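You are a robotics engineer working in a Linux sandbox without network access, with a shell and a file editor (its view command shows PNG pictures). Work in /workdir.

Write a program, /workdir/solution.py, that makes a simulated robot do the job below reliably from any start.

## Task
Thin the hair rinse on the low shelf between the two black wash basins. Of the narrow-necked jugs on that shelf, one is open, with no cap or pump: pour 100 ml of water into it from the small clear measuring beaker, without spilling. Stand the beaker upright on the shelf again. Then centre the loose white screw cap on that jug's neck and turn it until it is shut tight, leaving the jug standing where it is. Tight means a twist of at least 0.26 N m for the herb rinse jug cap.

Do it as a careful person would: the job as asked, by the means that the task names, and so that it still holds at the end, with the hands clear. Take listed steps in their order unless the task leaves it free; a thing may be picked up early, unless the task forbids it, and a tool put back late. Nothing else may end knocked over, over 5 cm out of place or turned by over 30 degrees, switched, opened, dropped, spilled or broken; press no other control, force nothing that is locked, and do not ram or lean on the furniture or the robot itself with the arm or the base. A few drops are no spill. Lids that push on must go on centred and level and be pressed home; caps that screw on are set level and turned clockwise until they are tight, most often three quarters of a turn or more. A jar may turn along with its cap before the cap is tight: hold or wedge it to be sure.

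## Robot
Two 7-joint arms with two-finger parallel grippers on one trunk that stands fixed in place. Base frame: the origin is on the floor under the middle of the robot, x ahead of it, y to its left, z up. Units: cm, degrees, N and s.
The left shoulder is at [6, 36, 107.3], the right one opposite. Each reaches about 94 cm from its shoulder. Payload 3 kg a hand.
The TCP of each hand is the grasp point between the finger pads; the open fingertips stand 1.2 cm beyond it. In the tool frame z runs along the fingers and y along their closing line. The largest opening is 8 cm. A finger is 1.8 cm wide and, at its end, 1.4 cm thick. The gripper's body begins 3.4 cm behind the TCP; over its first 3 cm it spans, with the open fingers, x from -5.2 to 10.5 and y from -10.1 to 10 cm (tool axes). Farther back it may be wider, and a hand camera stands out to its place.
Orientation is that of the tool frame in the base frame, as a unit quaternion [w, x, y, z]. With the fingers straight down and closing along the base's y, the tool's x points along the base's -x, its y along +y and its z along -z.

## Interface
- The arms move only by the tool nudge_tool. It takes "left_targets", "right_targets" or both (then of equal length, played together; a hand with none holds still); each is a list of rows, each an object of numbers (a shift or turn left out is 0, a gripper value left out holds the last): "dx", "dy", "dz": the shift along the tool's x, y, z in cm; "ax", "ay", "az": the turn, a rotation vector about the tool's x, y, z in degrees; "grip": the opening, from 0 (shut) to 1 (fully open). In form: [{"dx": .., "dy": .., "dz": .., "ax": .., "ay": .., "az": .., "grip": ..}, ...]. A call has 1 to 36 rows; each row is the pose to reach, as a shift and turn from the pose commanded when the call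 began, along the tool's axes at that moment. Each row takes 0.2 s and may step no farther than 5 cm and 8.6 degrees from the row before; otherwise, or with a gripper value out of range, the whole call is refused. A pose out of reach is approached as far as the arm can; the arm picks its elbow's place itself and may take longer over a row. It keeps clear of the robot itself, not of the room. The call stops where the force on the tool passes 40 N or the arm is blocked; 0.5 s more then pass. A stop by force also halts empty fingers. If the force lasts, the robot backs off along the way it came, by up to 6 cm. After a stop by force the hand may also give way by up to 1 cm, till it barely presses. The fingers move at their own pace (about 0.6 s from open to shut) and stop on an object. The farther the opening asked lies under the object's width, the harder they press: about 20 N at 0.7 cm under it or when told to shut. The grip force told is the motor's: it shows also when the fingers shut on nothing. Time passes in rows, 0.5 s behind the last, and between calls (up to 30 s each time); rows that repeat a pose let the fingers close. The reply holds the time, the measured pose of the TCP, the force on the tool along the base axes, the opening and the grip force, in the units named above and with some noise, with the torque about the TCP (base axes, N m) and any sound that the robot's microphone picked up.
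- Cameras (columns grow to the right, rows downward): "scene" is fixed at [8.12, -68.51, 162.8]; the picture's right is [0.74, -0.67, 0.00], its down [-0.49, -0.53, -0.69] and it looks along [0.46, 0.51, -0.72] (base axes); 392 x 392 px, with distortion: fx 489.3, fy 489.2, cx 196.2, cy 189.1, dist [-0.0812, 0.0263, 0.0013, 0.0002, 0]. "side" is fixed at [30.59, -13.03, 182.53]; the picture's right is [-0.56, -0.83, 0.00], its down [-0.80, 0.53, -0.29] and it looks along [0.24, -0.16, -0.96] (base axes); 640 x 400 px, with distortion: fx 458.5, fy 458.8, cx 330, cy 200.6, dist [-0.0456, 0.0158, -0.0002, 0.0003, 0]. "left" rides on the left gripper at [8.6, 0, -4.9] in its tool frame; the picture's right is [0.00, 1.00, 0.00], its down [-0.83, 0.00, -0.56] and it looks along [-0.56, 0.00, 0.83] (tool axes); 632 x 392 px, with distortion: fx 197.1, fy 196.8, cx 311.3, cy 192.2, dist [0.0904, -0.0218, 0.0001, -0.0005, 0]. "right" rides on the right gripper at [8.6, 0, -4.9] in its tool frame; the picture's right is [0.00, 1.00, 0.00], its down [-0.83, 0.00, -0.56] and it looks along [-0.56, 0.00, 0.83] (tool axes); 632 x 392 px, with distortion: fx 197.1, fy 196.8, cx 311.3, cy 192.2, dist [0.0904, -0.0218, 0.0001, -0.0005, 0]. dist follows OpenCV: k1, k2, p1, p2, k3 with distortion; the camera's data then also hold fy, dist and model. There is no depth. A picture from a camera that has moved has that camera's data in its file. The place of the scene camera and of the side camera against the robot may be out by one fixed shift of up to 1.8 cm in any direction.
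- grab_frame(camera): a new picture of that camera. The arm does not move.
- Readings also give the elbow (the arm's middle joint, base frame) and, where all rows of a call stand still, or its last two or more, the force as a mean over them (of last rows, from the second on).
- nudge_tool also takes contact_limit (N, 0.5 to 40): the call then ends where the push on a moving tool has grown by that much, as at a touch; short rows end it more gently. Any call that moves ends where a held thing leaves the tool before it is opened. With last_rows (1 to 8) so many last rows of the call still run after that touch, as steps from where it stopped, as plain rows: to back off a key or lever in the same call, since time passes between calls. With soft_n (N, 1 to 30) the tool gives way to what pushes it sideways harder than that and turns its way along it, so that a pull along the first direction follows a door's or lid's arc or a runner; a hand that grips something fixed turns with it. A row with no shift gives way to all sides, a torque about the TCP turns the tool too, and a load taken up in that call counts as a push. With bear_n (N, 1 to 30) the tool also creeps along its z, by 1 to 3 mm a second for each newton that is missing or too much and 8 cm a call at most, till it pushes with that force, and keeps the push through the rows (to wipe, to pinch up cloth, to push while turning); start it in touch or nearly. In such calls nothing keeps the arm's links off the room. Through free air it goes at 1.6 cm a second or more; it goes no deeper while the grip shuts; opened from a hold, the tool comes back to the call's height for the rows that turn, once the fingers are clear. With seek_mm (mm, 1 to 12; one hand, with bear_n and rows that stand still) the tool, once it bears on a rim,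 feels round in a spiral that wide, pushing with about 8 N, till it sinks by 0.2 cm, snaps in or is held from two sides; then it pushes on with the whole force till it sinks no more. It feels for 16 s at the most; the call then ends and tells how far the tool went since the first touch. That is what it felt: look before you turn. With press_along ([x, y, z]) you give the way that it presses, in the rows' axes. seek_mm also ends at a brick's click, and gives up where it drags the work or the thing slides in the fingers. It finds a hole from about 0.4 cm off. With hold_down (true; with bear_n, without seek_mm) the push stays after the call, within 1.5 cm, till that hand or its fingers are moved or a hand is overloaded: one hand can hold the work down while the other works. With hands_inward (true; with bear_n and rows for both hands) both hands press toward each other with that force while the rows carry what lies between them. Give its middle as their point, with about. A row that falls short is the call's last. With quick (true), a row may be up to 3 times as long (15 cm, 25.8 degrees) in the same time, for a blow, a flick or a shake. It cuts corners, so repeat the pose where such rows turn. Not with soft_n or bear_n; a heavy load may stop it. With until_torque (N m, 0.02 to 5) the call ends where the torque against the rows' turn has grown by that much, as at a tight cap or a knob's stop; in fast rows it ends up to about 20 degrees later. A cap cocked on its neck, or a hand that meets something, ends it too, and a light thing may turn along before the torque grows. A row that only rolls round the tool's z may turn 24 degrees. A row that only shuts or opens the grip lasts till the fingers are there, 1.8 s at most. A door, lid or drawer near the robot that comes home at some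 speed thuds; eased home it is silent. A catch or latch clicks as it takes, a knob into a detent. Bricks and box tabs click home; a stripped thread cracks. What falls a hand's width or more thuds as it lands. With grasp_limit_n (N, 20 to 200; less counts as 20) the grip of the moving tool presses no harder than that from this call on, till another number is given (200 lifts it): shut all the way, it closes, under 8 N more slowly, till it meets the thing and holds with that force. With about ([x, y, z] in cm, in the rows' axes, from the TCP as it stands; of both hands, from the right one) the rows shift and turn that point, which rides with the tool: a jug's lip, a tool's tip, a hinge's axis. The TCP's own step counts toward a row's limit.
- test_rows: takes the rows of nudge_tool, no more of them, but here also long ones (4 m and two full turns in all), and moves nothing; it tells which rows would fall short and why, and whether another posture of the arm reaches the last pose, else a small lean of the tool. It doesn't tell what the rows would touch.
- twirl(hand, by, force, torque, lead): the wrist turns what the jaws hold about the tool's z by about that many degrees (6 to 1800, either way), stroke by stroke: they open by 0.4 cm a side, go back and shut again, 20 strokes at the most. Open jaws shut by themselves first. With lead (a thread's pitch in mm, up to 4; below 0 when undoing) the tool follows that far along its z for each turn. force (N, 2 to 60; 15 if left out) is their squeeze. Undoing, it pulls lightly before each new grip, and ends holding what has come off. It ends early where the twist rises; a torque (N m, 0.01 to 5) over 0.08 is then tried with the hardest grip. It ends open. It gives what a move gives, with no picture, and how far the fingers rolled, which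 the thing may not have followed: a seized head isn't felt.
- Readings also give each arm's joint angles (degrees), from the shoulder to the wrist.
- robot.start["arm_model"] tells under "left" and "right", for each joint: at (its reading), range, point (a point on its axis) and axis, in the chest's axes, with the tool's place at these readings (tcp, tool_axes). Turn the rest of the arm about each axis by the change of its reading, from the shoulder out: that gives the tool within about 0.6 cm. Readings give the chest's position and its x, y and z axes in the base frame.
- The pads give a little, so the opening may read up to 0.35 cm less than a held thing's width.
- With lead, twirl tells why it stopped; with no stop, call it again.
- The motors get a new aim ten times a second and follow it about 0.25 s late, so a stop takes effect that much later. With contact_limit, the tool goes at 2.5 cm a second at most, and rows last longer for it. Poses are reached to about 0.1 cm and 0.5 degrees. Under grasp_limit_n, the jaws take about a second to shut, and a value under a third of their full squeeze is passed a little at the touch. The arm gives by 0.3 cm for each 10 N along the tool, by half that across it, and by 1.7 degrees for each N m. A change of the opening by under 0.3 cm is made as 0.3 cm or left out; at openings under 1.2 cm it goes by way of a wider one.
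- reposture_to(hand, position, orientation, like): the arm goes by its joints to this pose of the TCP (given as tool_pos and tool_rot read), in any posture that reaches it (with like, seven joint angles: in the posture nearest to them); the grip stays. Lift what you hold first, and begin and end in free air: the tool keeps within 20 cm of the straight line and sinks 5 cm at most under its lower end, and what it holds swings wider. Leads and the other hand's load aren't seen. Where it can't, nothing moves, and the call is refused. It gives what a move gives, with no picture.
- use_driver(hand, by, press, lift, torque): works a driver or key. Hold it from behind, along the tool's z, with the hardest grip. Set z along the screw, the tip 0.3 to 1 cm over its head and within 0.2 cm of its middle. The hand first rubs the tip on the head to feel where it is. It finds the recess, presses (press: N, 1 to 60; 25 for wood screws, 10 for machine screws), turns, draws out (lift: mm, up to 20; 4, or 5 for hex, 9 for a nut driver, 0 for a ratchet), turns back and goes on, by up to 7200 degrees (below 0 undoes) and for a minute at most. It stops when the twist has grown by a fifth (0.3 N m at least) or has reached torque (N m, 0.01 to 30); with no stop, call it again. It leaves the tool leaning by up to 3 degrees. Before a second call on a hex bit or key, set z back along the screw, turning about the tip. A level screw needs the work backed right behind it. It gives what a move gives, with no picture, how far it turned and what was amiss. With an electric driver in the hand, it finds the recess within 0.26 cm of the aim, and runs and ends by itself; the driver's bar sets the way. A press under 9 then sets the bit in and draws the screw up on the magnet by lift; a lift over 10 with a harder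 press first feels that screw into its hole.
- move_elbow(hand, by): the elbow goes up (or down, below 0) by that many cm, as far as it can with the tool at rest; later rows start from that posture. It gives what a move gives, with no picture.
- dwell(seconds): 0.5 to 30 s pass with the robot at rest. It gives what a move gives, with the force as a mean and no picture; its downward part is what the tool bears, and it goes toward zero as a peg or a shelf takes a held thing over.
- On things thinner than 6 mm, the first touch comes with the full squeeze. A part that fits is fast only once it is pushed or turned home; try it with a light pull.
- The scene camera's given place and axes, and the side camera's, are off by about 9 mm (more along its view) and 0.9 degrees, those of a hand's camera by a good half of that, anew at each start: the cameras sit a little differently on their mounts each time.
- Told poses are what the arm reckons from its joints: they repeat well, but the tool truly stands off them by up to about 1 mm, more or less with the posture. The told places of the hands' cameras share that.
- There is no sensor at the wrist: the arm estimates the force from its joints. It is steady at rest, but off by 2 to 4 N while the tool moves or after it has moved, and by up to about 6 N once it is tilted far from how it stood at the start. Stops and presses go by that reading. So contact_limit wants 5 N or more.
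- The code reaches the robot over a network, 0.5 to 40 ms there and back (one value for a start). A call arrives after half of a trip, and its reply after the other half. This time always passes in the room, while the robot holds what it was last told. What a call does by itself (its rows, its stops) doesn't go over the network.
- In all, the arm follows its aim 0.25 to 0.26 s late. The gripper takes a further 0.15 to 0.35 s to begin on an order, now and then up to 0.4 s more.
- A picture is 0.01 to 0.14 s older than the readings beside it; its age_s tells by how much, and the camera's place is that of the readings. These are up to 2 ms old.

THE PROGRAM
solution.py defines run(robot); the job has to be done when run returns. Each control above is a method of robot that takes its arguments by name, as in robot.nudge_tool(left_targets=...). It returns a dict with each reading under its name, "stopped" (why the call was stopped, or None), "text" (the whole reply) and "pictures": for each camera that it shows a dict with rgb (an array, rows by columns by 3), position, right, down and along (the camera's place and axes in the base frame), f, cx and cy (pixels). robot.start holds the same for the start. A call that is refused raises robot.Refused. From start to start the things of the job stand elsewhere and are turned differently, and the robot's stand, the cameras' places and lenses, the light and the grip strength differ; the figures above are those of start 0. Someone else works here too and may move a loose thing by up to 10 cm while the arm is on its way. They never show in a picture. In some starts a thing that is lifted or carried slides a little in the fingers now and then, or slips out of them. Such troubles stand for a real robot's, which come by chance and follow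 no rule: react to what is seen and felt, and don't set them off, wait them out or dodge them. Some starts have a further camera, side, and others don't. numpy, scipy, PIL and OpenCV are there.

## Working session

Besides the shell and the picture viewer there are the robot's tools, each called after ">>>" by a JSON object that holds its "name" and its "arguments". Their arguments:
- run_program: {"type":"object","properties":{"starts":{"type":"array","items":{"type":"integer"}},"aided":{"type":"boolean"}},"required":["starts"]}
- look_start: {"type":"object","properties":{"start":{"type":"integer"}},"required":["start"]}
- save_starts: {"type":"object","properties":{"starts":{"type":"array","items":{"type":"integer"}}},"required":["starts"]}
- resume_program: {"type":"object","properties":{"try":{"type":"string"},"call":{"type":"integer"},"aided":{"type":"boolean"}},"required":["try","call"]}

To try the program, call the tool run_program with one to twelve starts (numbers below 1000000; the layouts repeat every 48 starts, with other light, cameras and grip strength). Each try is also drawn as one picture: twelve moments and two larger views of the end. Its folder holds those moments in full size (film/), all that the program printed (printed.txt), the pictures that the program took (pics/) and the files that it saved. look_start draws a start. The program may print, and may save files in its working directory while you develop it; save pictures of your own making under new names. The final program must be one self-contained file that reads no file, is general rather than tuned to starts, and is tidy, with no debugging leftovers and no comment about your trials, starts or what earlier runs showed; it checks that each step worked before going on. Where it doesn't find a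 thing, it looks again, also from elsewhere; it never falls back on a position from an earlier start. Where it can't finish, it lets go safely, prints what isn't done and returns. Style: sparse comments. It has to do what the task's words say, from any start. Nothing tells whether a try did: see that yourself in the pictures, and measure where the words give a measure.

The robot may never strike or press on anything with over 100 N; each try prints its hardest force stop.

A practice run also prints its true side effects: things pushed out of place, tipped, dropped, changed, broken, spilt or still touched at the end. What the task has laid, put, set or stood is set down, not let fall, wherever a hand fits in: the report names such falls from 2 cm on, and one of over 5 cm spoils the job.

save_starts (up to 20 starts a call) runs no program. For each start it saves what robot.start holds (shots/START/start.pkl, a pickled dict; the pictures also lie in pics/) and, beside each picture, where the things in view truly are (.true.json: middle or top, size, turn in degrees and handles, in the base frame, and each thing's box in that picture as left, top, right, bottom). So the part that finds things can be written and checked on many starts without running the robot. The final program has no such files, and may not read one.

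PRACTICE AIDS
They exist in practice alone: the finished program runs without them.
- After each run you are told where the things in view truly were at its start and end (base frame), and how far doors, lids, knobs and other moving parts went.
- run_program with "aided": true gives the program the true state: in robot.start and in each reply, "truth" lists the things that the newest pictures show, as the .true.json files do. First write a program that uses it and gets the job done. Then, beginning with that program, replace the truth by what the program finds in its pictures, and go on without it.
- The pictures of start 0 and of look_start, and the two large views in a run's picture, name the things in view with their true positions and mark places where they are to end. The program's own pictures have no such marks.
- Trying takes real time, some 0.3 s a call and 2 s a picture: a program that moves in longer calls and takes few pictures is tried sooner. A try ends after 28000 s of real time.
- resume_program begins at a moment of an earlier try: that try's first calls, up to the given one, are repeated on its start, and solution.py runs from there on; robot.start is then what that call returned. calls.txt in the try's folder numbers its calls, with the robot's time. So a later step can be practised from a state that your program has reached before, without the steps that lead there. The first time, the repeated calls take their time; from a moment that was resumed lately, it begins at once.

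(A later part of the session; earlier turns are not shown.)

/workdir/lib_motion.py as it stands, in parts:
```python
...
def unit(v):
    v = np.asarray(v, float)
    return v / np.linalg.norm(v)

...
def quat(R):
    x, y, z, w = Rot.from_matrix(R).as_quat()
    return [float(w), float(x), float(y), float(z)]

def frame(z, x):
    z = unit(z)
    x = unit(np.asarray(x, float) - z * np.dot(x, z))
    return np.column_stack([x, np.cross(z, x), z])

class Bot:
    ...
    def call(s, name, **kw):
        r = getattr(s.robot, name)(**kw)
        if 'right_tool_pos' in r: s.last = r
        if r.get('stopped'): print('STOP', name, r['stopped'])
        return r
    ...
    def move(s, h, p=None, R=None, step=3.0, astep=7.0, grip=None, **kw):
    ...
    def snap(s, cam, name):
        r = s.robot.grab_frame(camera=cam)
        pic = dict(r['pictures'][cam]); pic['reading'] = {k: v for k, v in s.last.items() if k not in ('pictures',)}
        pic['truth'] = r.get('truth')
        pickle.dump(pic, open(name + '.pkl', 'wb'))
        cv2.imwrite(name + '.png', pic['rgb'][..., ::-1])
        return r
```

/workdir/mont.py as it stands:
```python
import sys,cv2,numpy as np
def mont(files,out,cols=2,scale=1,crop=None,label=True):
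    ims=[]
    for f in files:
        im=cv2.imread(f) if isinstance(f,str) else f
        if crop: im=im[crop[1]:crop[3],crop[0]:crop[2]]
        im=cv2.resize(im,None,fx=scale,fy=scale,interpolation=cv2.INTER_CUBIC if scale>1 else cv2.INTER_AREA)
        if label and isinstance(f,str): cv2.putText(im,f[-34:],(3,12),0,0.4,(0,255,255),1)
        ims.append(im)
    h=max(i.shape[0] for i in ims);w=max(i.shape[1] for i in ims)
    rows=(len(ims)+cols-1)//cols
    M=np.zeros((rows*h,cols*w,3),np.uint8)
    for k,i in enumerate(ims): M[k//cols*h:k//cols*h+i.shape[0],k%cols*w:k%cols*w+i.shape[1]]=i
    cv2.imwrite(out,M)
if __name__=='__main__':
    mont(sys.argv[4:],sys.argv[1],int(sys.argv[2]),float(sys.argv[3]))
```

View /workdir/v/a.png

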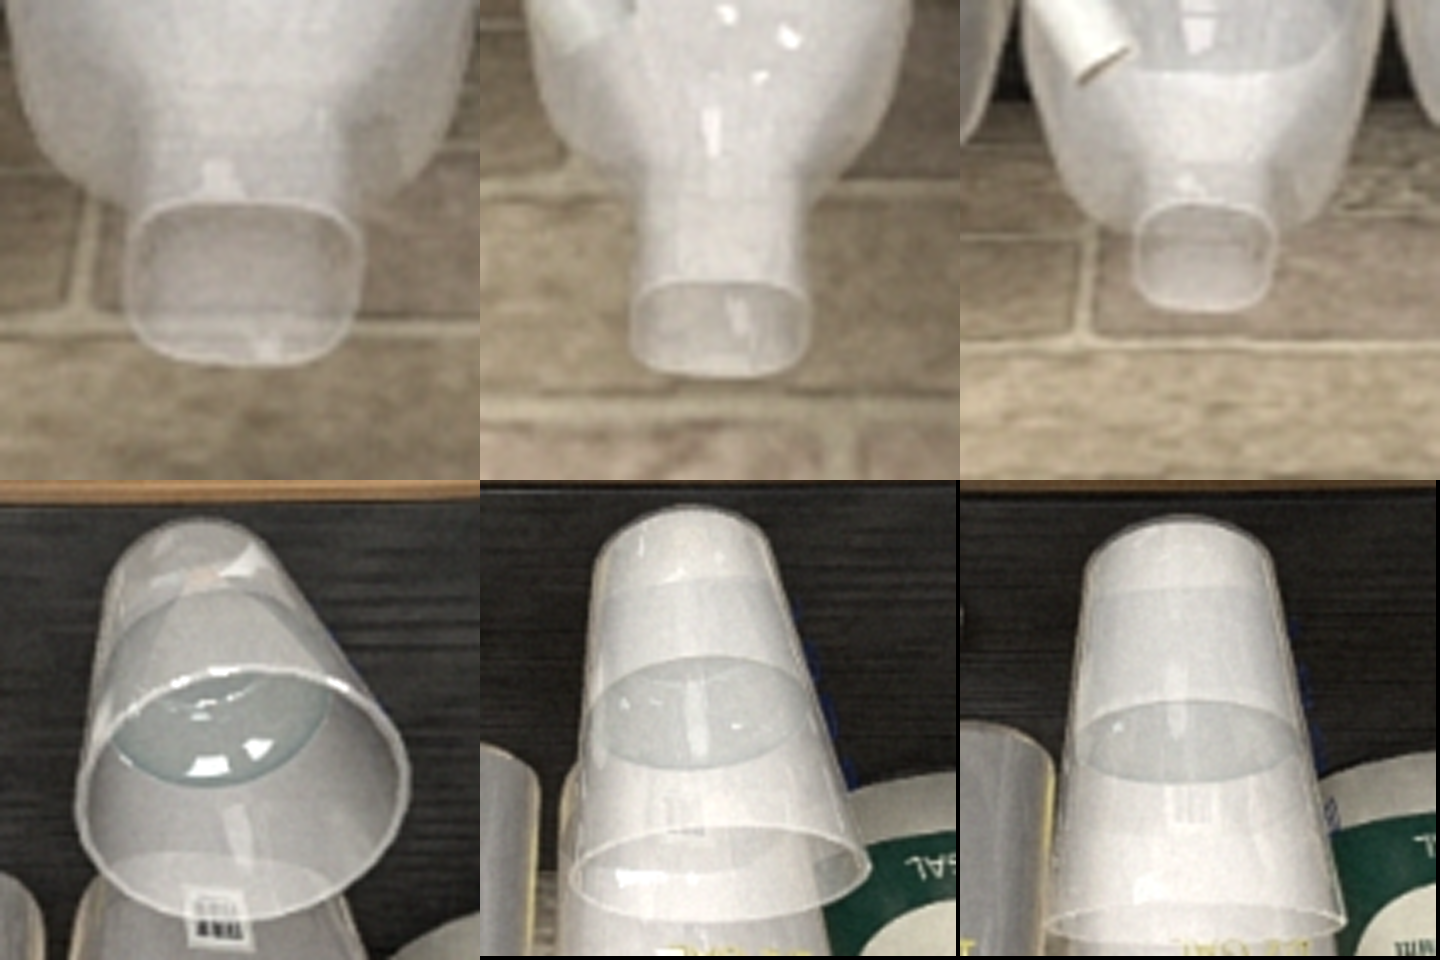

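View /workdir/runs/004_start0/film.png

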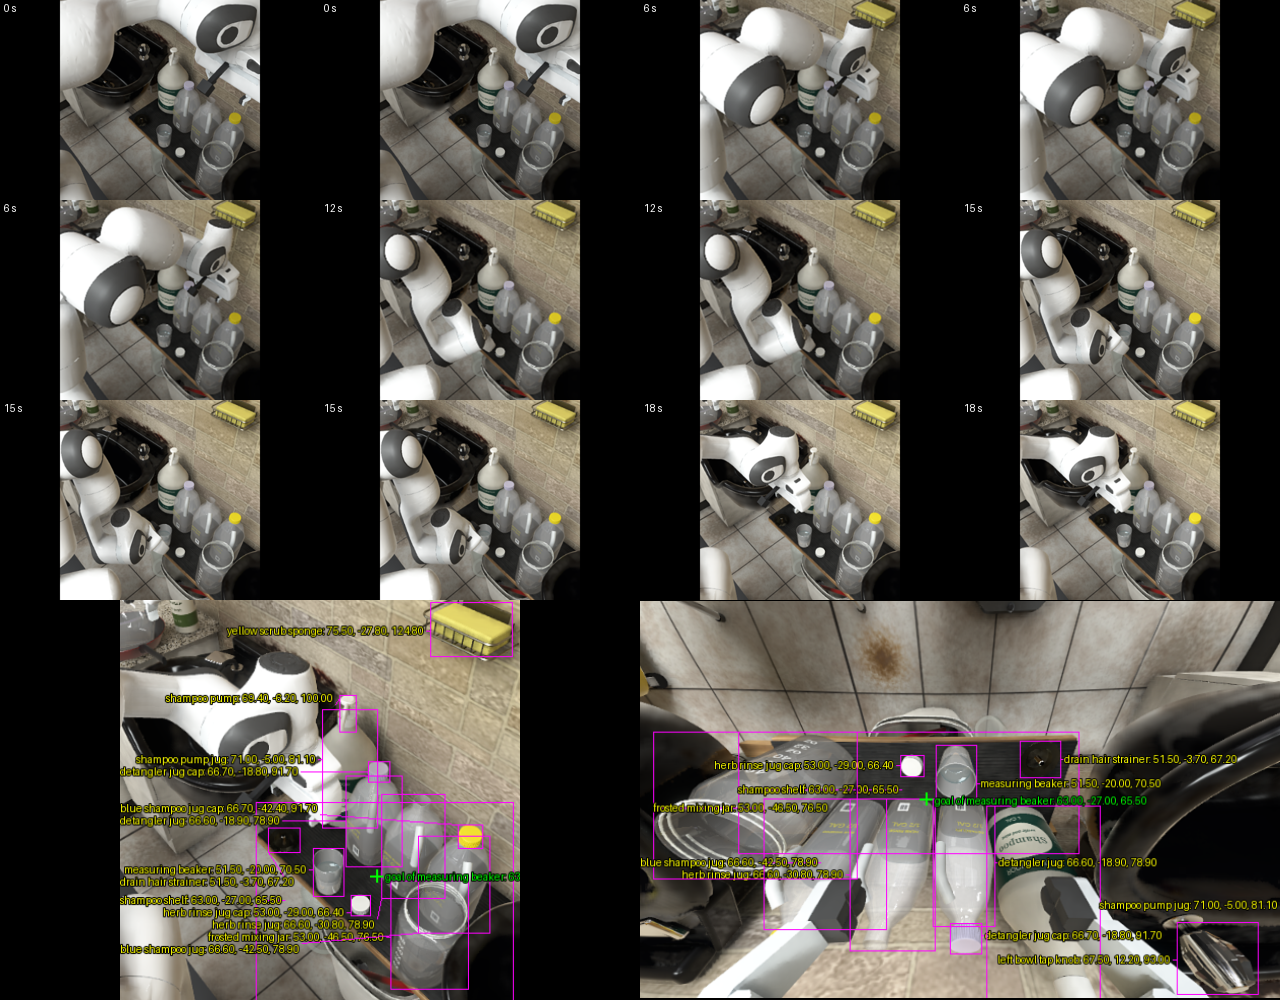

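```bash
cd /workdir; cat > lib_geo.py <<'E'
import numpy as np, cv2, pickle
def load(f): return pickle.load(open(f,'rb'))
def project(c,P):
    P=np.asarray(P,float); d=P-c['position']
    z=d@c['along']; x=d@c['right']/z; y=d@c['down']/z
    k1,k2,p1,p2,k3=c['dist']; r2=x*x+y*y; g=1+r2*(k1+r2*(k2+r2*k3))
    return np.stack([c['f']*(x*g+2*p1*x*y+p2*(r2+2*x*x))+c['cx'], c['fy']*(y*g+p1*(r2+2*y*y)+2*p2*x*y)+c['cy']],-1)
def ray(c,uv):
    K=np.array([[c['f'],0,c['cx']],[0,c['fy'],c['cy']],[0,0,1.]])
    n=cv2.undistortPointsIter(np.asarray(uv,float).reshape(-1,1,2),K,np.asarray(c['dist'],float),None,None,(3,30,1e-9)).reshape(-1,2)
    return n[:,:1]*c['right']+n[:,1:]*c['down']+c['along']
def on_z(c,uv,z):
    r=ray(c,uv); return c['position']+r*((z-c['position'][2])/r[:,2])[:,None]
def ortho(c,z,x0,x1,y0,y1,res):
    X,Y=np.meshgrid(np.arange(x1,x0,-res),np.arange(y1,y0,-res),indexing='ij')
    uv=project(c,np.stack([X,Y,np.full_like(X,z)],-1)).astype(np.float32)
    return cv2.remap(c['rgb'][...,::-1],uv[...,0],uv[...,1],cv2.INTER_CUBIC)
E
cat > kin.py <<'E'
import numpy as np,pickle
from scipy.spatial.transform import Rotation as Rot
from lib_motion import frame,rotv,turn_of,unit
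S=pickle.load(open('shots/0/start.pkl','rb'))
def rod(a,t):
    K=np.array([[0,-a[2],a[1]],[a[2],0,-a[0]],[-a[1],a[0],0]]); return np.eye(3)+np.sin(t)*K+(1-np.cos(t))*K@K
class Kin:
    def __init__(s,h,start=S):
        m=start['arm_model'][h]; o=np.array([0,0,107.3])
        s.at=np.array(m['at']); s.lo,s.hi=np.array(m['range']).T; s.pt=np.array(m['point'])+o; s.ax=np.array([unit(a) for a in m['axis']])
        s.tcp=np.array(m['tcp'])+o; s.R=np.array(m['tool_axes']).T
        U,_,V=np.linalg.svd(s.R); s.R=U@V
    def fk(s,q):
        R=np.eye(3);t=np.zeros(3);P=[];A=[]
        for i in range(7):
            p=R@s.pt[i]+t;a=R@s.ax[i];P.append(p);A.append(a)
            Q=rod(a,np.radians(q[i]-s.at[i]));R=Q@R;t=Q@(t-p)+p
        return R@s.tcp+t,R@s.R,np.array(P),np.array(A)
    def ik(s,p,R,q,it=60,center=0.0):
        q=np.array(q,float)
        for k in range(it):
            t,Q,P,A=s.fk(q); e=np.r_[(p-t)/30,Rot.from_matrix(R@Q.T).as_rotvec()]
            J=np.vstack([np.cross(A,t-P).T/30,A.T])
            Ji=J.T@np.linalg.inv(J@J.T+1e-3*np.eye(6)); d=Ji@e
            if center and k<it-8:
                g=np.radians(-np.clip(30-(s.hi-q),0,None)+np.clip(30-(q-s.lo),0,None))
                d+=center*(np.eye(7)-np.linalg.pinv(J)@J)@g
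            elif np.abs(e).max()<1e-3: break
            d*=min(1,0.4/np.abs(d).max()); q=np.clip(q+np.degrees(d),s.lo,s.hi)
        return q,np.abs(e).max()<5e-3
    def margin(s,q): return np.minimum(q-s.lo,s.hi-q).min()
def side(psi,pitch=0,up=1):
    c,s_=np.cos(np.radians(psi)),np.sin(np.radians(psi)); cp,sp=np.cos(np.radians(pitch)),np.sin(np.radians(pitch))
    return frame([c*cp,s_*cp,-sp],up*np.array([c*sp,s_*sp,cp]))
E
cat > t1.py <<'E'
from kin import *
np.set_printoptions(precision=0,suppress=True,linewidth=200)
k=Kin('right'); rng=np.random.default_rng(0)
def sols(p,R,n=24):
    out=[]
    for i in range(n):
        q,ok=k.ik(np.array(p,float),R,rng.uniform(k.lo*.8,k.hi*.8),50,0.5)
        if ok and k.fk(q)[2][3][2]>95: out.append(q)
    out.sort(key=lambda q:-k.margin(q)); u=[]
    for q in out:
        if all(np.abs(q-v).max()>70 for v in u): u.append(q)
    return u[:3]
for B in [(51.5,-20),(64,-14),(37.9,-13.7)]:
    for psi in (-30,0,30,60):
        print(B,psi)
        for q in sols([*B,72.5],side(psi)): print('    ',q,round(k.margin(q)),'elbow',k.fk(q)[2][3],'wrist',k.fk(q)[2][4])
for J in [(66.6,-30.8),(77.4,-30.8)]:
  for pit in (0,45,80):
    print('pour',J,pit)
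    for q in sols([J[0]-5,J[1],96],side(0,pit)): print('    ',q,round(k.margin(q)),'elbow',k.fk(q)[2][3],'wrist',k.fk(q)[2][4])
E
python3 t1.py
python3 - <<'E'
from lib_geo import *
from mont import mont
d='runs/004_start0/'
ims=[ortho(load(d+n+'.pkl'),92.3,62.6,70.6,-34.8,-26.8,0.02) for n in ('a0','a1','a2')]
for i in ims:
    for k in range(0,400,50): cv2.line(i,(k,0),(k,8),(0,0,255)); cv2.line(i,(0,k),(8,k),(0,0,255))
    cv2.drawMarker(i,(200,200),(0,0,255))
mont(ims,'v/a.png',3)
print(on_z(load(d+'a0.pkl'),[[311,38]],65.5),on_z(load(d+'a2.pkl'),[[311,66]],65.5),on_z(load(d+'a3.pkl'),[[311,125],[550,128]],65.5))
E
```

```text
(51.5, -20) -30
     [  50.   53.   -5.  127. -104.   86.    1.] 46 elbow [ 26. -13. 120.] wrist [34. -9. 81.]
     [-85. -72. 137. 127. -77.  48.   1.] 27 elbow [  9.  -4. 111.] wrist [34. -9. 81.]
(51.5, -20) 0
     [  89.   69.  -36.  136. -119.   66.   31.] 30 elbow [ 12.  -4. 112.] wrist [ 31. -15.  80.]
     [-47.  84.  38. 141. 148. 102. -54.] 15 elbow [ 32. -56. 104.] wrist [ 31. -27.  78.]
     [ 132.  -85. -141.  141.  147.  101.  -55.] 14 elbow [ 31. -56. 104.] wrist [ 31. -27.  78.]
(51.5, -20) 30
     [-45.  68.  34. 138. 130.  77. -35.] 31 elbow [ 32. -55. 113.] wrist [ 36. -35.  80.]
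     [  86.   78.  -37.  141. -144.   93.   49.] 20 elbow [ 13.  -4. 107.] wrist [ 30. -25.  78.]
(51.5, -20) 60
     [ -9.  52.   5. 131. 114.  88.  -5.] 43 elbow [ 36. -40. 120.] wrist [ 42. -38.  81.]
     [-138.  -64.  147.  135.  146.  119.   16.] 17 elbow [ 32. -19. 115.] wrist [ 39. -37.  81.]
     [ -97.  -98.  137.  136. -153.  122.   62.] 1 elbow [15. -6. 97.] wrist [ 34. -34.  77.]
(64, -14) -30
     [   9.   67.   29.  107. -134.  104.  -24.] 30 elbow [ 37. -27. 113.] wrist [44. -7. 81.]
     [-102.  -75.  138.  104.  -80.   51.  -11.] 24 elbow [ 18.  -6. 110.] wrist [45. -5. 81.]
     [-161.  -63. -161.  106. -125.   97.  -20.] 3 elbow [ 35. -23. 115.] wrist [45. -6. 81.]
(64, -14) 0
     [  58.   61.  -24.  116. -135.   71.   11.] 29 elbow [ 26. -11. 116.] wrist [ 43. -12.  81.]
     [-38.  90.  49. 119. 157.  89. -55.] 7 elbow [ 35. -51. 102.] wrist [ 43. -21.  78.]
(64, -14) 30
     [-34.  73.  40. 117. 139.  66. -31.] 25 elbow [ 36. -49. 111.] wrist [ 48. -28.  80.]
     [ 141.  -78. -135.  116.  136.   61.  -35.] 21 elbow [ 35. -52. 108.] wrist [ 49. -29.  80.]
     [-101.  -83.  134.  119. -152.   78.   48.] 12 elbow [ 18.  -6. 106.] wrist [ 43. -19.  78.]
(64, -14) 60
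     [ 20.  59. -13. 112. 134.  92.  15.] 30 elbow [ 36. -27. 117.] wrist [ 52. -31.  81.]
     [ 140.  -76. -135.  108.   94.   46.   -3.] 23 elbow [ 34. -52. 109.] wrist [ 54. -32.  81.]
     [-139.  -66.  148.  114.  151.  103.   26.] 13 elbow [ 33. -18. 114.] wrist [ 50. -30.  80.]
(37.9, -13.7) -30
     [ 41.  56.  22. 131. -95. 108.   4.] 43 elbow [ 27. -14. 118.] wrist [20. -3. 81.]
     [-57. -73. 138. 135. -44.  47. -15.] 26 elbow [ -7.  -6. 111.] wrist [19. -5. 81.]
     [-148.  -60. -151.  131. -100.  115.    3.] 13 elbow [ 30. -16. 117.] wrist [20. -3. 81.]
(37.9, -13.7) 0
     [  41.   55.   16.  146. -126.  112.    8.] 28 elbow [ 27. -14. 119.] wrist [ 17. -13.  81.]
     [-56. -72. 142. 142. -88.  50.  23.] 22 elbow [ -8.  -6. 111.] wrist [ 17. -10.  81.]
     [-31.  92.  31. 149. 145. 127. -59.] 7 elbow [ 35. -48.  99.] wrist [ 17. -21.  77.]
(37.9, -13.7) 30
     [ 107.   70.  -26.  149. -123.   86.   44.] 25 elbow [  0.  -4. 111.] wrist [ 17. -19.  79.]
     [-30.  72.  25. 151. 133. 100. -46.] 23 elbow [ 36. -49. 110.] wrist [ 23. -29.  79.]
     [ 135.  -79. -152.  150.  124.   88.  -53.] 12 elbow [ 32. -56. 106.] wrist [ 23. -30.  78.]
(37.9, -13.7) 60
     [-48.  69.  33. 145. 102.  61. -32.] 29 elbow [ 31. -57. 112.] wrist [ 32. -34.  80.]
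     [ 24.  54. -10. 150. 134. 112. -10.] 24 elbow [ 34. -25. 119.] wrist [ 29. -32.  81.]
     [ 125.  -75. -143.  144.   99.   53.  -34.] 21 elbow [ 28. -60. 109.] wrist [ 32. -34.  80.]
pour (66.6, -30.8) 0
pour (66.6, -30.8) 45
     [ -69.   20.   69.  133. -121.   14.  -73.] 41 elbow [ 18. -46. 136.] wrist [ 49. -39. 112.]
     [ 104.  -27. -105.  135. -119.   20.  -79.] 39 elbow [ 18. -50. 135.] wrist [ 48. -39. 112.]
     [ 87.  31. -73. 133. 122.  12.  89.] 30 elbow [ 15. -18. 133.] wrist [ 47. -22. 111.]
pour (66.6, -30.8) 80
     [ -51.   12.   56.  131.  -19.   34. -161.] 43 elbow [ 18. -40. 137.] wrist [ 50. -34. 115.]
     [  34.    7.  -28.  131.    4.   32. -178.] 31 elbow [ 17. -33. 138.] wrist [ 49. -31. 115.]
     [ 106.  -69.  -87.  125.  -79.   74. -128.] 30 elbow [ 22. -62. 119.] wrist [ 53. -38. 115.]
pour (77.4, -30.8) 0
     [-100.  -70.  106.  124. -162.   45.   55.] 2 elbow [ 19.  -7. 116.] wrist [ 52. -24. 101.]
     [  80.   70.  -74.  124. -162.   45.   55.] 2 elbow [ 19.  -7. 116.] wrist [ 52. -24. 101.]
pour (77.4, -30.8) 45
     [ -63.   49.   71.  118. -112.   32. -101.] 50 elbow [ 25. -55. 126.] wrist [ 57. -39. 109.]
     [ 111.  -69.  -98.  120. -119.   48. -110.] 30 elbow [ 24. -61. 118.] wrist [ 56. -39. 108.]
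     [ 35.  27. -22. 111. 107.  -3.  91.] 28 elbow [ 25. -27. 132.] wrist [ 58. -22. 111.]
pour (77.4, -30.8) 80
     [ -16.   24.   23.  107.  -15.   41. -166.] 43 elbow [ 26. -39. 133.] wrist [ 60. -33. 115.]
     [ 128.  -47. -112.  104.  -56.   57. -143.] 36 elbow [ 27. -51. 127.] wrist [ 62. -36. 115.]
[[ 47.7461433  -30.77997437  65.5       ]] [[ 47.78161701 -30.79247637  65.5       ]] [[ 47.35405882 -22.81445951  65.5       ]
 [ 48.23012395   3.56908309  65.5       ]]
```

View /workdir/v/a.png

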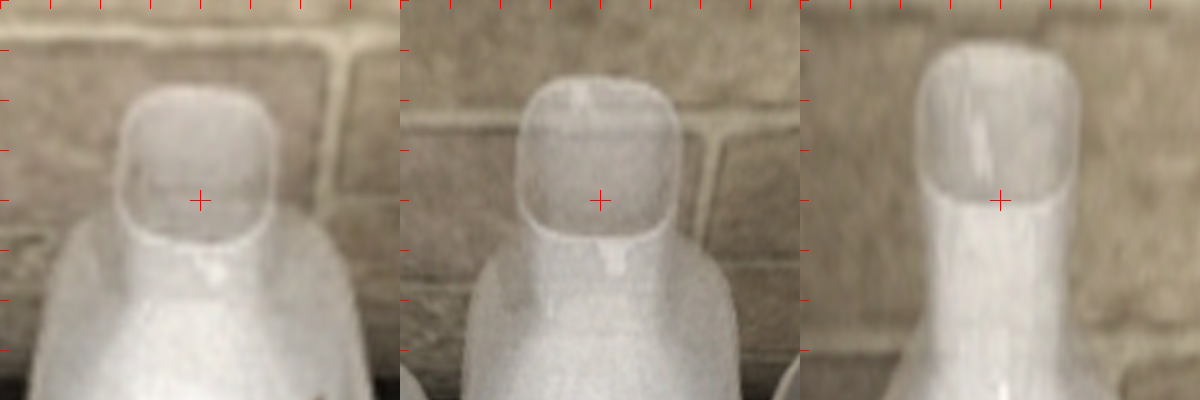

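```bash
cd /workdir; python3 - <<'E'
from lib_geo import *
from mont import mont
def grid(im,x0,x1,y0,y1,res):
    for x in range(int(np.ceil(x0/10))*10,int(x1),10):
        v=int((x1-x)/res); cv2.line(im,(0,v),(im.shape[1],v),(0,120,255),1); cv2.putText(im,str(x),(2,v-2),0,.4,(0,255,255))
    for y in range(int(np.ceil(y0/10))*10,int(y1),10):
        u=int((y1-y)/res); cv2.line(im,(u,0),(u,im.shape[0]),(0,120,255),1); cv2.putText(im,str(y),(u+2,10),0,.4,(0,255,255))
    return im
s=load('shots/0/start.pkl')['pictures']; s1=load('shots/1/start.pkl')['pictures']
def O(c,z,g=0.6):
    a=(0,85,-85,45,0.17); im=ortho(c,z,*a); im=(255*(im/255.)**g).astype(np.uint8); return grid(im,*a)
mont([O(s['left'],88),O(s['right'],88),O(s['side'],74),O(s1['side'],74)],'v/a.png',2)
E
```

```text
(no output)
```

View /workdir/v/a.png

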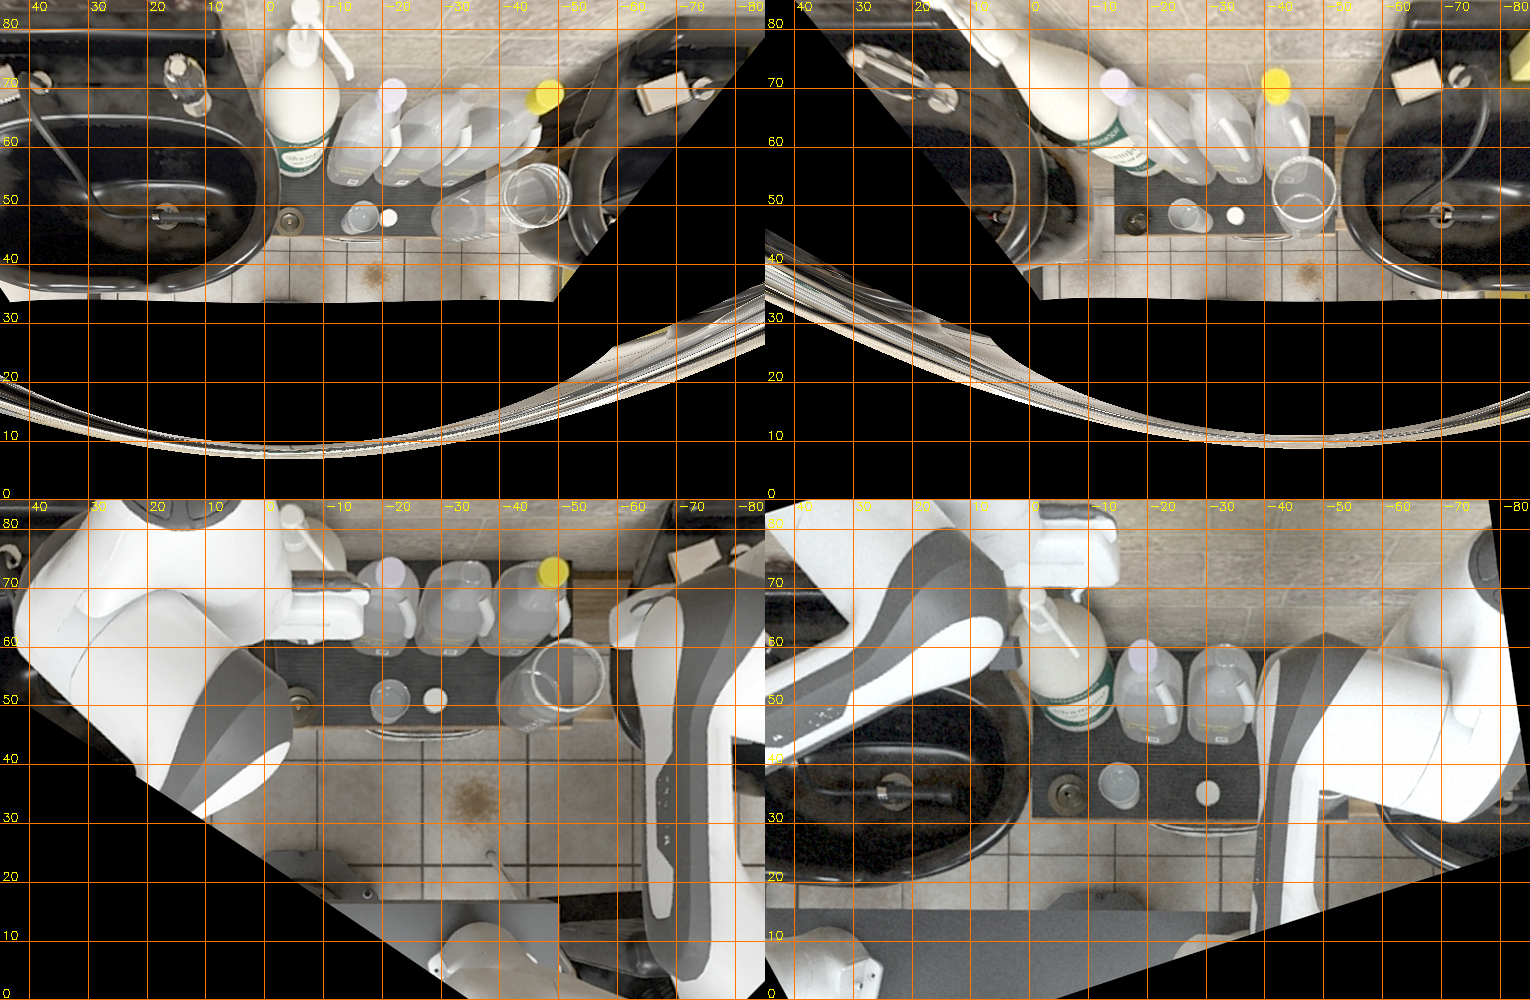

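```bash
cd /workdir; cat > lib_kin.py <<'E'
def rod(a,t):
    K=np.array([[0,-a[2],a[1]],[a[2],0,-a[0]],[-a[1],a[0],0]]); return np.eye(3)+np.sin(t)*K+(1-np.cos(t))*K@K
class Kin:
    def __init__(s,h,start):
        m=start['arm_model'][h]; o=np.array([0,0,107.3])
        s.at=np.array(m['at']); s.lo,s.hi=np.array(m['range']).T; s.pt=np.array(m['point'])+o; s.ax=np.array([unit(a) for a in m['axis']])
        s.tcp=np.array(m['tcp'])+o; s.R=np.array(m['tool_axes']).T
        U,_,V=np.linalg.svd(s.R); s.R=U@V
    def fk(s,q):
        R=np.eye(3);t=np.zeros(3);P=[];A=[]
        for i in range(7):
            p=R@s.pt[i]+t;a=R@s.ax[i];P.append(p);A.append(a)
            Q=rod(a,np.radians(q[i]-s.at[i]));R=Q@R;t=Q@(t-p)+p
        return R@s.tcp+t,R@s.R,np.array(P),np.array(A)
    def ik(s,p,R,q,it=60,center=0.0):
        q=np.array(q,float)
        for k in range(it):
            t,Q,P,A=s.fk(q); e=np.r_[(p-t)/30,Rot.from_matrix(R@Q.T).as_rotvec()]
            J=np.vstack([np.cross(A,t-P).T/30,A.T])
            Ji=J.T@np.linalg.inv(J@J.T+1e-3*np.eye(6)); d=Ji@e
            if center and k<it-8:
                g=np.radians(-np.clip(30-(s.hi-q),0,None)+np.clip(30-(q-s.lo),0,None))
                d+=center*(np.eye(7)-np.linalg.pinv(J)@J)@g
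            elif np.abs(e).max()<1e-3: break
            d*=min(1,0.4/np.abs(d).max()); q=np.clip(q+np.degrees(d),s.lo,s.hi)
        return q,np.abs(e).max()<5e-3
    def margin(s,q): return np.minimum(q-s.lo,s.hi-q).min()
def side(psi,pitch=0,up=1):
    c,s_=np.cos(np.radians(psi)),np.sin(np.radians(psi)); cp,sp=np.cos(np.radians(pitch)),np.sin(np.radians(pitch))
    return frame([c*cp,s_*cp,-sp],up*np.array([c*sp,s_*sp,cp]))
def look(cam,target,up=(0,0,1)):
    al=unit(np.asarray(target,float)-cam); u=unit(np.asarray(up,float)-al*np.dot(up,al))
    x=0.829*u-0.559*al; z=0.559*u+0.829*al
    R=frame(z,x); return np.asarray(cam,float)-R@[8.6,0,-4.9],R
E
cat > ex2.py <<'E'
def show(b,tag,h='right'):
    r=b.last; print(tag,'t',r['time_s'],r[h+'_tool_pos'],r[h+'_joint angles'],'elb',r[h+'_elbow'],'F',r[h+'_ft_force'],'M',r[h+'_moment'],'w',r[h+'_width'],r[h+'_grasp_force'])
    extra=[l for l in r['text'].split('\n') if not l.startswith(('time_s','left','right','chest'))]
    if extra: print('   ',extra)
def tb(r):
    print('    truth',[(t['name'],t['centre'],t.get('tilt'),t.get('yaw')) for t in r.get('truth',[]) if 'beaker' in t['name'] or 'herb' in t['name']])
def run(robot):
    b = Bot(robot); K=Kin('right',robot.start)
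    T = {t['name']: t for t in robot.start['truth']}
    J = np.array(T['herb rinse jug']['centre']); B = np.array(T['measuring beaker']['centre'])
    N=np.array([J[0]+.1,J[1]+.1,92.3])
    b.move('left', b.pose('left')[0] + [-8, 25, 0])
    psi=-20; R=side(psi); z=R[:,2]; e=0.5; d=3.5
    G=np.array([B[0],B[1],75.5-d])-e*z
    p=G-8*z+[0,0,14]
    q,ok=K.ik(p,R,[60,55,-15,130,-110,80,10],60,.5); print(q,ok)
    b.call('reposture_to',hand='right',position=p.tolist(),orientation=quat(R),like=q.tolist()); show(b,'pre')
    b.snap('right','b0')
    b.move('right',G-8*z,R); show(b,'low'); b.snap('right','b1')
    b.move('right',G-4*z,R); b.snap('right','b2')
    b.move('right',G,R,step=1); show(b,'at'); b.snap('right','b3')
    b.call('nudge_tool',right_targets=[{'grip':0}]*3,grasp_limit_n=30); show(b,'shut'); tb(b.snap('right','b4'))
    b.move('right',G+[0,0,6],R,step=1); show(b,'lift'); tb(b.snap('right','b5'))
    lip=np.array([d,0,e+3.25])
    def pose(t,h,back):
        Rt=side(psi,t); return N+[0,0,h]-back*z-Rt@lip,Rt
    b.move('right',G+[0,0,18],side(psi,15),step=1.5); show(b,'up')
    p,Rt=pose(30,5,7); b.move('right',p,Rt,step=1.5); show(b,'near'); tb(b.snap('right','b6'))
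    pl,Rl=look(N+[0,27,17],N+[-3,0,2]); b.move('left',pl,Rl); show(b,'left','left')
    p,Rt=pose(38,2.5,.6); b.move('right',p,Rt,step=1); show(b,'over'); tb(b.snap('right','b7')); b.snap('left','l7')
    for t in range(44,73,3):
        p,Rt=pose(t,np.interp(t,[40,55,70],[2,1.3,1.0]),.6); b.move('right',p,Rt,astep=.5); show(b,f'tilt{t}')
        tb(b.snap('right',f'r{t}')); b.snap('left',f'l{t}')
    b.call('dwell',seconds=3); b.snap('right','r99'); b.snap('left','l99')
    p,Rt=pose(38,2.5,.6); b.move('right',p,Rt,astep=3); b.snap('right','r100')
    p,Rt=pose(30,5,7); b.move('right',p,Rt,step=1.5); show(b,'near')
    b.move('right',G+[0,0,18],side(psi,15),step=1.5); show(b,'up')
    b.move('right',G+[0,0,2],R,step=1.5); show(b,'up'); tb(b.snap('right','c0'))
    b.move('right',G+[0,0,-.5],R,step=.3,contact_limit=6); show(b,'down')
    b.call('nudge_tool',right_targets=[{'grip':1}]*3)
    b.move('right',G-8*z,R,step=1); tb(b.snap('right','c1'))
E
cat lib_motion.py lib_kin.py ex2.py > solution.py
```

```text
(no output)
```

>>> {"name": "run_program", "arguments": {"starts": [0], "aided": true}}

```text
start 0: the program ran to its end; ended at 62 s after 63 calls; force stops 1, the hardest at 40 N; side effects: spilled 9 ml or g; shampoo jug pump was changed; shampoo jug pump was pressed out of turn; shampoo jug pump is still touched; something was spilt; picture: runs/005_start0/film.png
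truly, at the start (base frame, cm): measuring beaker middle [51.5, -20.0, 70.5], turned -178.0 degrees; herb rinse jug middle [66.6, -30.8, 78.9], turned -94.0 degrees; shampoo shelf top [63.0, -27.0, 65.5], turned -90.0 degrees; shampoo pump middle [69.4, -6.2, 100.0], slid to -0.0 (shut 0.0, open 1.8); yellow scrub sponge middle [75.5, -27.8, 124.8]; blue shampoo jug cap middle [66.7, -42.4, 91.7], turned -94.0 degrees; left bowl tap knob middle [67.5, 12.2, 93.0], turned to 0.0 degrees (shut 0.0, open 90.0); detangler jug cap middle [66.7, -18.8, 91.7], turned -98.0 degrees
truly, at the end (base frame, cm): measuring beaker middle [51.8, -19.1, 70.5], turned -170.0 degrees; herb rinse jug middle [66.6, -30.8, 78.9], turned -94.0 degrees; shampoo shelf top [63.0, -27.0, 65.5], turned -90.0 degrees; shampoo pump middle [69.9, -6.4, 99.2], slid to 0.8 (shut 0.0, open 1.8); detangler jug cap middle [66.7, -18.8, 91.7], turned -98.0 degrees; herb rinse jug cap middle [53.0, -29.0, 66.4], turned -90.0 degrees; drain hair strainer middle [51.5, -3.7, 67.2], turned -90.0 degrees; detangler jug middle [66.6, -18.9, 78.9], turned -98.0 degrees; shampoo pump jug middle [71.4, -5.1, 81.2], turned -54.0 degrees; frosted mixing jar middle [53.0, -46.5, 76.5], turned -90.0 degrees; yellow scrub sponge middle [75.5, -27.8, 124.8]; blue shampoo jug middle [66.6, -42.5, 78.9], turned -94.0 degrees; blue shampoo jug cap middle [66.7, -42.4, 91.7], turned -94.0 degrees; left spray head middle [52.3, 23.1, 68.8], turned -90.0 degrees
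truly, parts that move: shampoo pump slides from 0 (shut) to 18 (open) mm: -0 at the start, -0 to 14.8 on the way, 8 at the end; left bowl tap knob turns from 0 (shut) to 90 (open) degrees: 0 at the start, 0 to 0 on the way, -0 at the end
ing, up to 11 N']
    truth [('measuring beaker', [51.8, -19.2, 70.5], 0, -169.0), ('herb rinse jug', [66.6, -30.8, 78.9], 0, -94.0), ('herb rinse jug cap', [53.0, -29.0, 66.4], 0, -90.0)]
tilt71 t 43.9 [61.95, -28.94, 95.73] [28.3, 6.8, -20.7, 134.7, -16.4, 23.0, -137.6] elb [17.4, -33.2, 137.81] F [-1.3, 1.1, -1.5] M [-0.02, -0.24, -0.01] w 0.0 15.9
    ['the left wrist leant on something, up to 10 N']
    truth [('measuring beaker', [51.8, -19.2, 70.5], 0, -169.0), ('herb rinse jug', [66.6, -30.8, 78.9], 0, -94.0), ('herb rinse jug cap', [53.0, -29.0, 66.4], 0, -90.0)]
near t 52.1 [55.44, -26.59, 96.14] [50.8, -3.6, -35.2, 147.8, -120.0, 36.7, -36.4] elb [12.7, -35.29, 139.31] F [-2.9, -0.1, -1.5] M [0.11, -0.24, 0.12] w 0.0 16.0
    ['the left wrist leant on something, up to 11 N']
up t 54.0 [51.01, -19.88, 89.94] [60.2, 11.0, -24.0, 150.8, -116.7, 61.8, -15.5] elb [15.6, -26.0, 136.88] F [-1.4, 1.5, -1.4] M [0.02, -0.21, -0.12] w 0.0 15.9
    ['the left wrist leant on something, up to 11 N']
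STOP nudge_tool stopped in row 11 (right hand): the force on the tool passed its limit at 40 N (the readings are from after the stop); the commanded pose is now the measured one
up t 56.6 [51.0, -19.78, 76.39] [63.1, 46.0, -18.0, 137.1, -110.6, 76.3, 6.4] elb [21.01, -11.99, 123.6] F [-0.9, 0.3, -0.2] M [-0.13, 0.13, 0.12] w 0.0 15.8
    ['the left wrist leant on something, up to 12 N', 'stops so far: 1, the hardest at 40 N', 'stopped in row 11 (right hand): the force on the tool passed its limit at 40 N (the readings are from after the stop); the commanded pose is now the measured one']
    truth [('measuring beaker', [51.8, -19.2, 70.5], 0, -170.0), ('herb rinse jug', [66.6, -30.8, 78.9], 0, -94.0), ('herb rinse jug cap', [53.0, -29.0, 66.4], 0, -90.0)]
STOP nudge_tool stopped in row 2 (right hand): the force on the tool changed by as much as was asked; the commanded pose now lies on the row's line, as far along as the tool got
down t 57.6 [51.04, -19.74, 76.41] [63.1, 46.0, -18.0, 137.0, -110.7, 76.3, 6.4] elb [21.01, -11.99, 123.6] F [-2.1, 1.9, -1.7] M [-0.13, -0.17, -0.07] w 0.0 15.6
    ['stops so far: 1, the hardest at 40 N', "stopped in row 2 (right hand): the force on the tool changed by as much as was asked; the commanded pose now lies on the row's line, as far along as the tool got"]
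    truth [('measuring beaker', [51.8, -19.1, 70.5], 0, -170.0), ('herb rinse jug', [66.6, -30.8, 78.9], 0, -94.0), ('herb rinse jug cap', [53.0, -29.0, 66.4], 0, -90.0)]
```

```bash
cd /workdir; head -24 runs/005_start0/printed.txt | cut -c1-260; python3 mont.py v/a.png 3 0.8 runs/005_start0/b[0-5].png
```

```text
[  71.61672496   25.57764334  -15.37707524  151.72891338 -101.99953672
   82.84740981   -2.03014551] True
pre t 5.5 [43.56, -17.08, 86.01] [69.9, 25.4, -13.8, 151.6, -102.2, 83.4, -2.4] elb [14.98, -17.2, 132.39] F [-1.4, 0.6, 0.4] M [0.03, 0.07, 0.13] w 8.0 0.2
low t 6.8 [43.48, -17.13, 75.39] [67.8, 47.1, -10.0, 139.8, -100.0, 83.9, 7.5] elb [18.19, -10.0, 122.88] F [-2.4, 0.4, -0.5] M [-0.02, 0.05, 0.14] w 8.0 0.1
at t 9.1 [51.0, -19.83, 71.98] [61.8, 55.3, -15.4, 130.9, -108.6, 79.5, 8.8] elb [22.3, -10.07, 118.78] F [-1.1, 1.7, -1.5] M [-0.02, -0.16, -0.04] w 8.0 0.1
shut t 10.6 [51.0, -19.85, 72.01] [61.9, 55.3, -15.5, 131.1, -109.0, 79.6, 9.0] elb [22.3, -10.07, 118.78] F [-0.7, 0.9, -1.5] M [0.0, -0.16, -0.03] w 6.4 19.9
    truth [('measuring beaker', [51.5, -20.0, 70.5], 0, -177.0), ('herb rinse jug', [66.6, -30.8, 78.9], 0, -94.0), ('herb rinse jug cap', [53.0, -29.0, 66.4], 0, -90.0)]
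STOP nudge_tool stopped in row 6 (right hand): the held thing left the tool; the commanded pose is now the measured one
lift t 12.8 [51.0, -19.79, 77.92] [63.2, 44.3, -17.7, 138.1, -110.0, 78.6, 5.5] elb [20.7, -12.4, 124.41] F [-1.6, 0.9, -1.3] M [-0.07, -0.12, -0.02] w 5.77 0.0
    ['stopped in row 6 (right hand): the held thing left the tool; the commanded pose is now the measured one']
    truth [('measuring beaker', [51.8, -19.2, 70.5], 0, -169.0), ('herb rinse jug', [66.6, -30.8, 78.9], 0, -94.0), ('herb rinse jug cap', [53.0, -29.0, 66.4], 0, -90.0)]
up t 15.2 [51.02, -19.93, 89.97] [60.2, 10.8, -24.0, 150.9, -116.8, 61.6, -15.7] elb [15.5, -26.11, 136.89] F [-1.3, 1.1, -1.4] M [-0.07, 0.09, -0.04] w 0.0 16.0
near t 17.1 [55.48, -26.54, 96.18] [49.1, -3.6, -33.5, 147.8, -119.9, 36.7, -36.3] elb [12.61, -35.31, 139.31] F [-2.3, 2.0, -1.5] M [-0.17, -0.18, -0.01] w 0.0 15.6
    truth [('measuring beaker', [51.8, -19.2, 70.5], 0, -169.0), ('herb rinse jug', [66.6, -30.8, 78.9], 0, -94.0), ('herb rinse jug cap', [53.0, -29.0, 66.4], 0, -90.0)]
left t 21.4 [66.2, -9.14, 101.79] [25.1, 40.7, -3.1, 91.6, 106.3, 81.9, 45.4] elb [30.5, 25.01, 125.91] F [-3.1, 4.9, 8.9] M [0.61, -0.27, 0.42] w 8.0 0.0
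    ['the left wrist leant on something, up to 14 N']
over t 23.5 [61.3, -28.78, 94.3] [43.6, 9.3, -36.5, 134.4, -115.9, 19.4, -40.3] elb [17.8, -31.5, 137.39] F [-1.5, 2.1, -1.2] M [-0.09, -0.2, -0.17] w 0.0 15.8
    ['the left wrist leant on something, up to 13 N']
    truth [('measuring beaker', [51.8, -19.2, 70.5], 0, -169.0), ('herb rinse jug', [66.6, -30.8, 78.9], 0, -94.0), ('herb rinse jug cap', [53.0, -29.0, 66.4], 0, -90.0)]
tilt44 t 26.5 [61.28, -28.73, 94.17] [42.7, 9.8, -37.7, 134.0, -104.9, 14.1, -52.4] elb [18.09, -31.71, 137.32] F [-0.6, 0.7, -2.0] M [-0.02, -0.21, -0.11] w 0.0 15.9
    ['the left wrist leant on something, up to 10 N']
    truth [('measuring beaker', [51.8, -19.2, 70.5], 0, -169.0), ('herb rinse jug', [66.6, -30.8, 78.9], 0, -94.0), ('herb rinse jug cap', [53.0, -29.0, 66.4], 0, -90.0)]
tilt47 t 28.5 [61.32, -28.78, 94.37] [42.2, 9.6, -38.2, 134.3, -96.9, 11.9, -61.0] elb [18.09, -32.0, 137.39] F [-2.8, 0.4, -1.4] M [-0.02, -0.24, 0.06] w 0.0 15.7
    ['the left wrist leant on something, up to 10 N']
```

View /workdir/v/a.png

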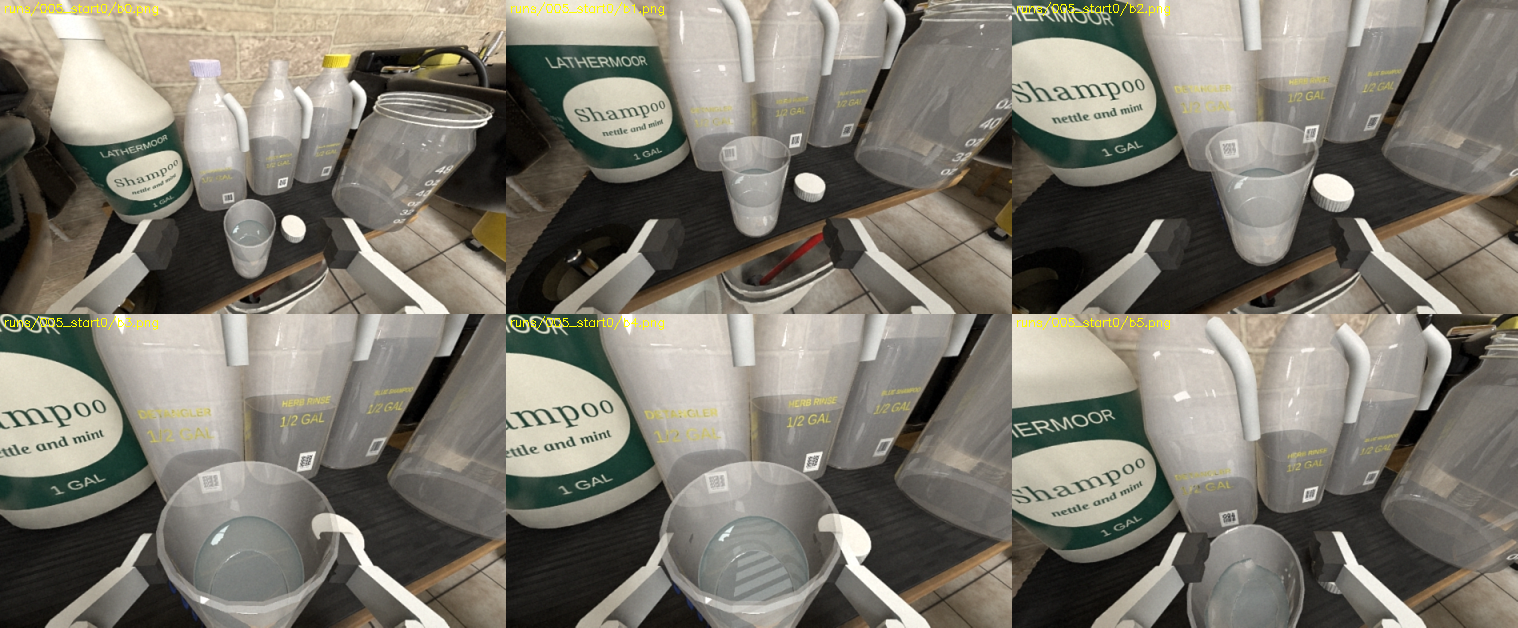

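```bash
cd /workdir; cat > lib_dbg.py <<'E'
KEYS=('time_s','chest')+tuple(h+k for h in('left','right') for k in('_tool','_ft','_moment','_width','_grasp','_joint a','_elbow',' joints allow'))
def show(b,tag,h='right'):
    r=b.last; print(tag,'t',r['time_s'],r[h+'_tool_pos'],r[h+'_joint angles'],'F',r[h+'_ft_force'],'M',r[h+'_moment'],'w',r[h+'_width'],r[h+'_grasp_force'])
    extra=[l for l in r['text'].split('\n') if not l.startswith(KEYS)]
    if extra: print('   ',extra)
def tb(r,names=('beaker',)):
    print('    truth',[(t['centre'],t.get('tilt'),t.get('yaw')) for t in r.get('truth',[]) if any(n in t['name'] for n in names)])
E
cat > ex3.py <<'E'
def run(robot):
    b = Bot(robot); K=Kin('right',robot.start)
    T = {t['name']: t for t in robot.start['truth']}
    J = np.array(T['herb rinse jug']['centre']); B = np.array(T['measuring beaker']['centre'])
    b.move('left', b.pose('left')[0] + [-8, 25, 0])
    psi=-20; R=side(psi); z=R[:,2]; e=0.4; d=3.5
    G=np.array([B[0],B[1],75.5-d])-e*z
    p=G-8*z+[0,0,14]
    q,ok=K.ik(p,R,[60,55,-15,130,-110,80,10],60,.5)
    b.call('reposture_to',hand='right',position=p.tolist(),orientation=quat(R),like=q.tolist())
    b.move('right',G-4*z+[0,0,2],R)
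    b.move('right',G,R,step=1); show(b,'at')
    b.call('nudge_tool',right_targets=[{'grip':0}]*3); show(b,'shut'); tb(b.snap('right','b4'))
    for k in range(1,9):
        b.move('right',G+[0,0,k],R,step=.5); show(b,'lift'); tb(b.snap('right',f'u{k}'))
        if b.last['right_width']<5: break
E
cat lib_motion.py lib_kin.py lib_dbg.py ex3.py > solution.py
```

```text
(no output)
```

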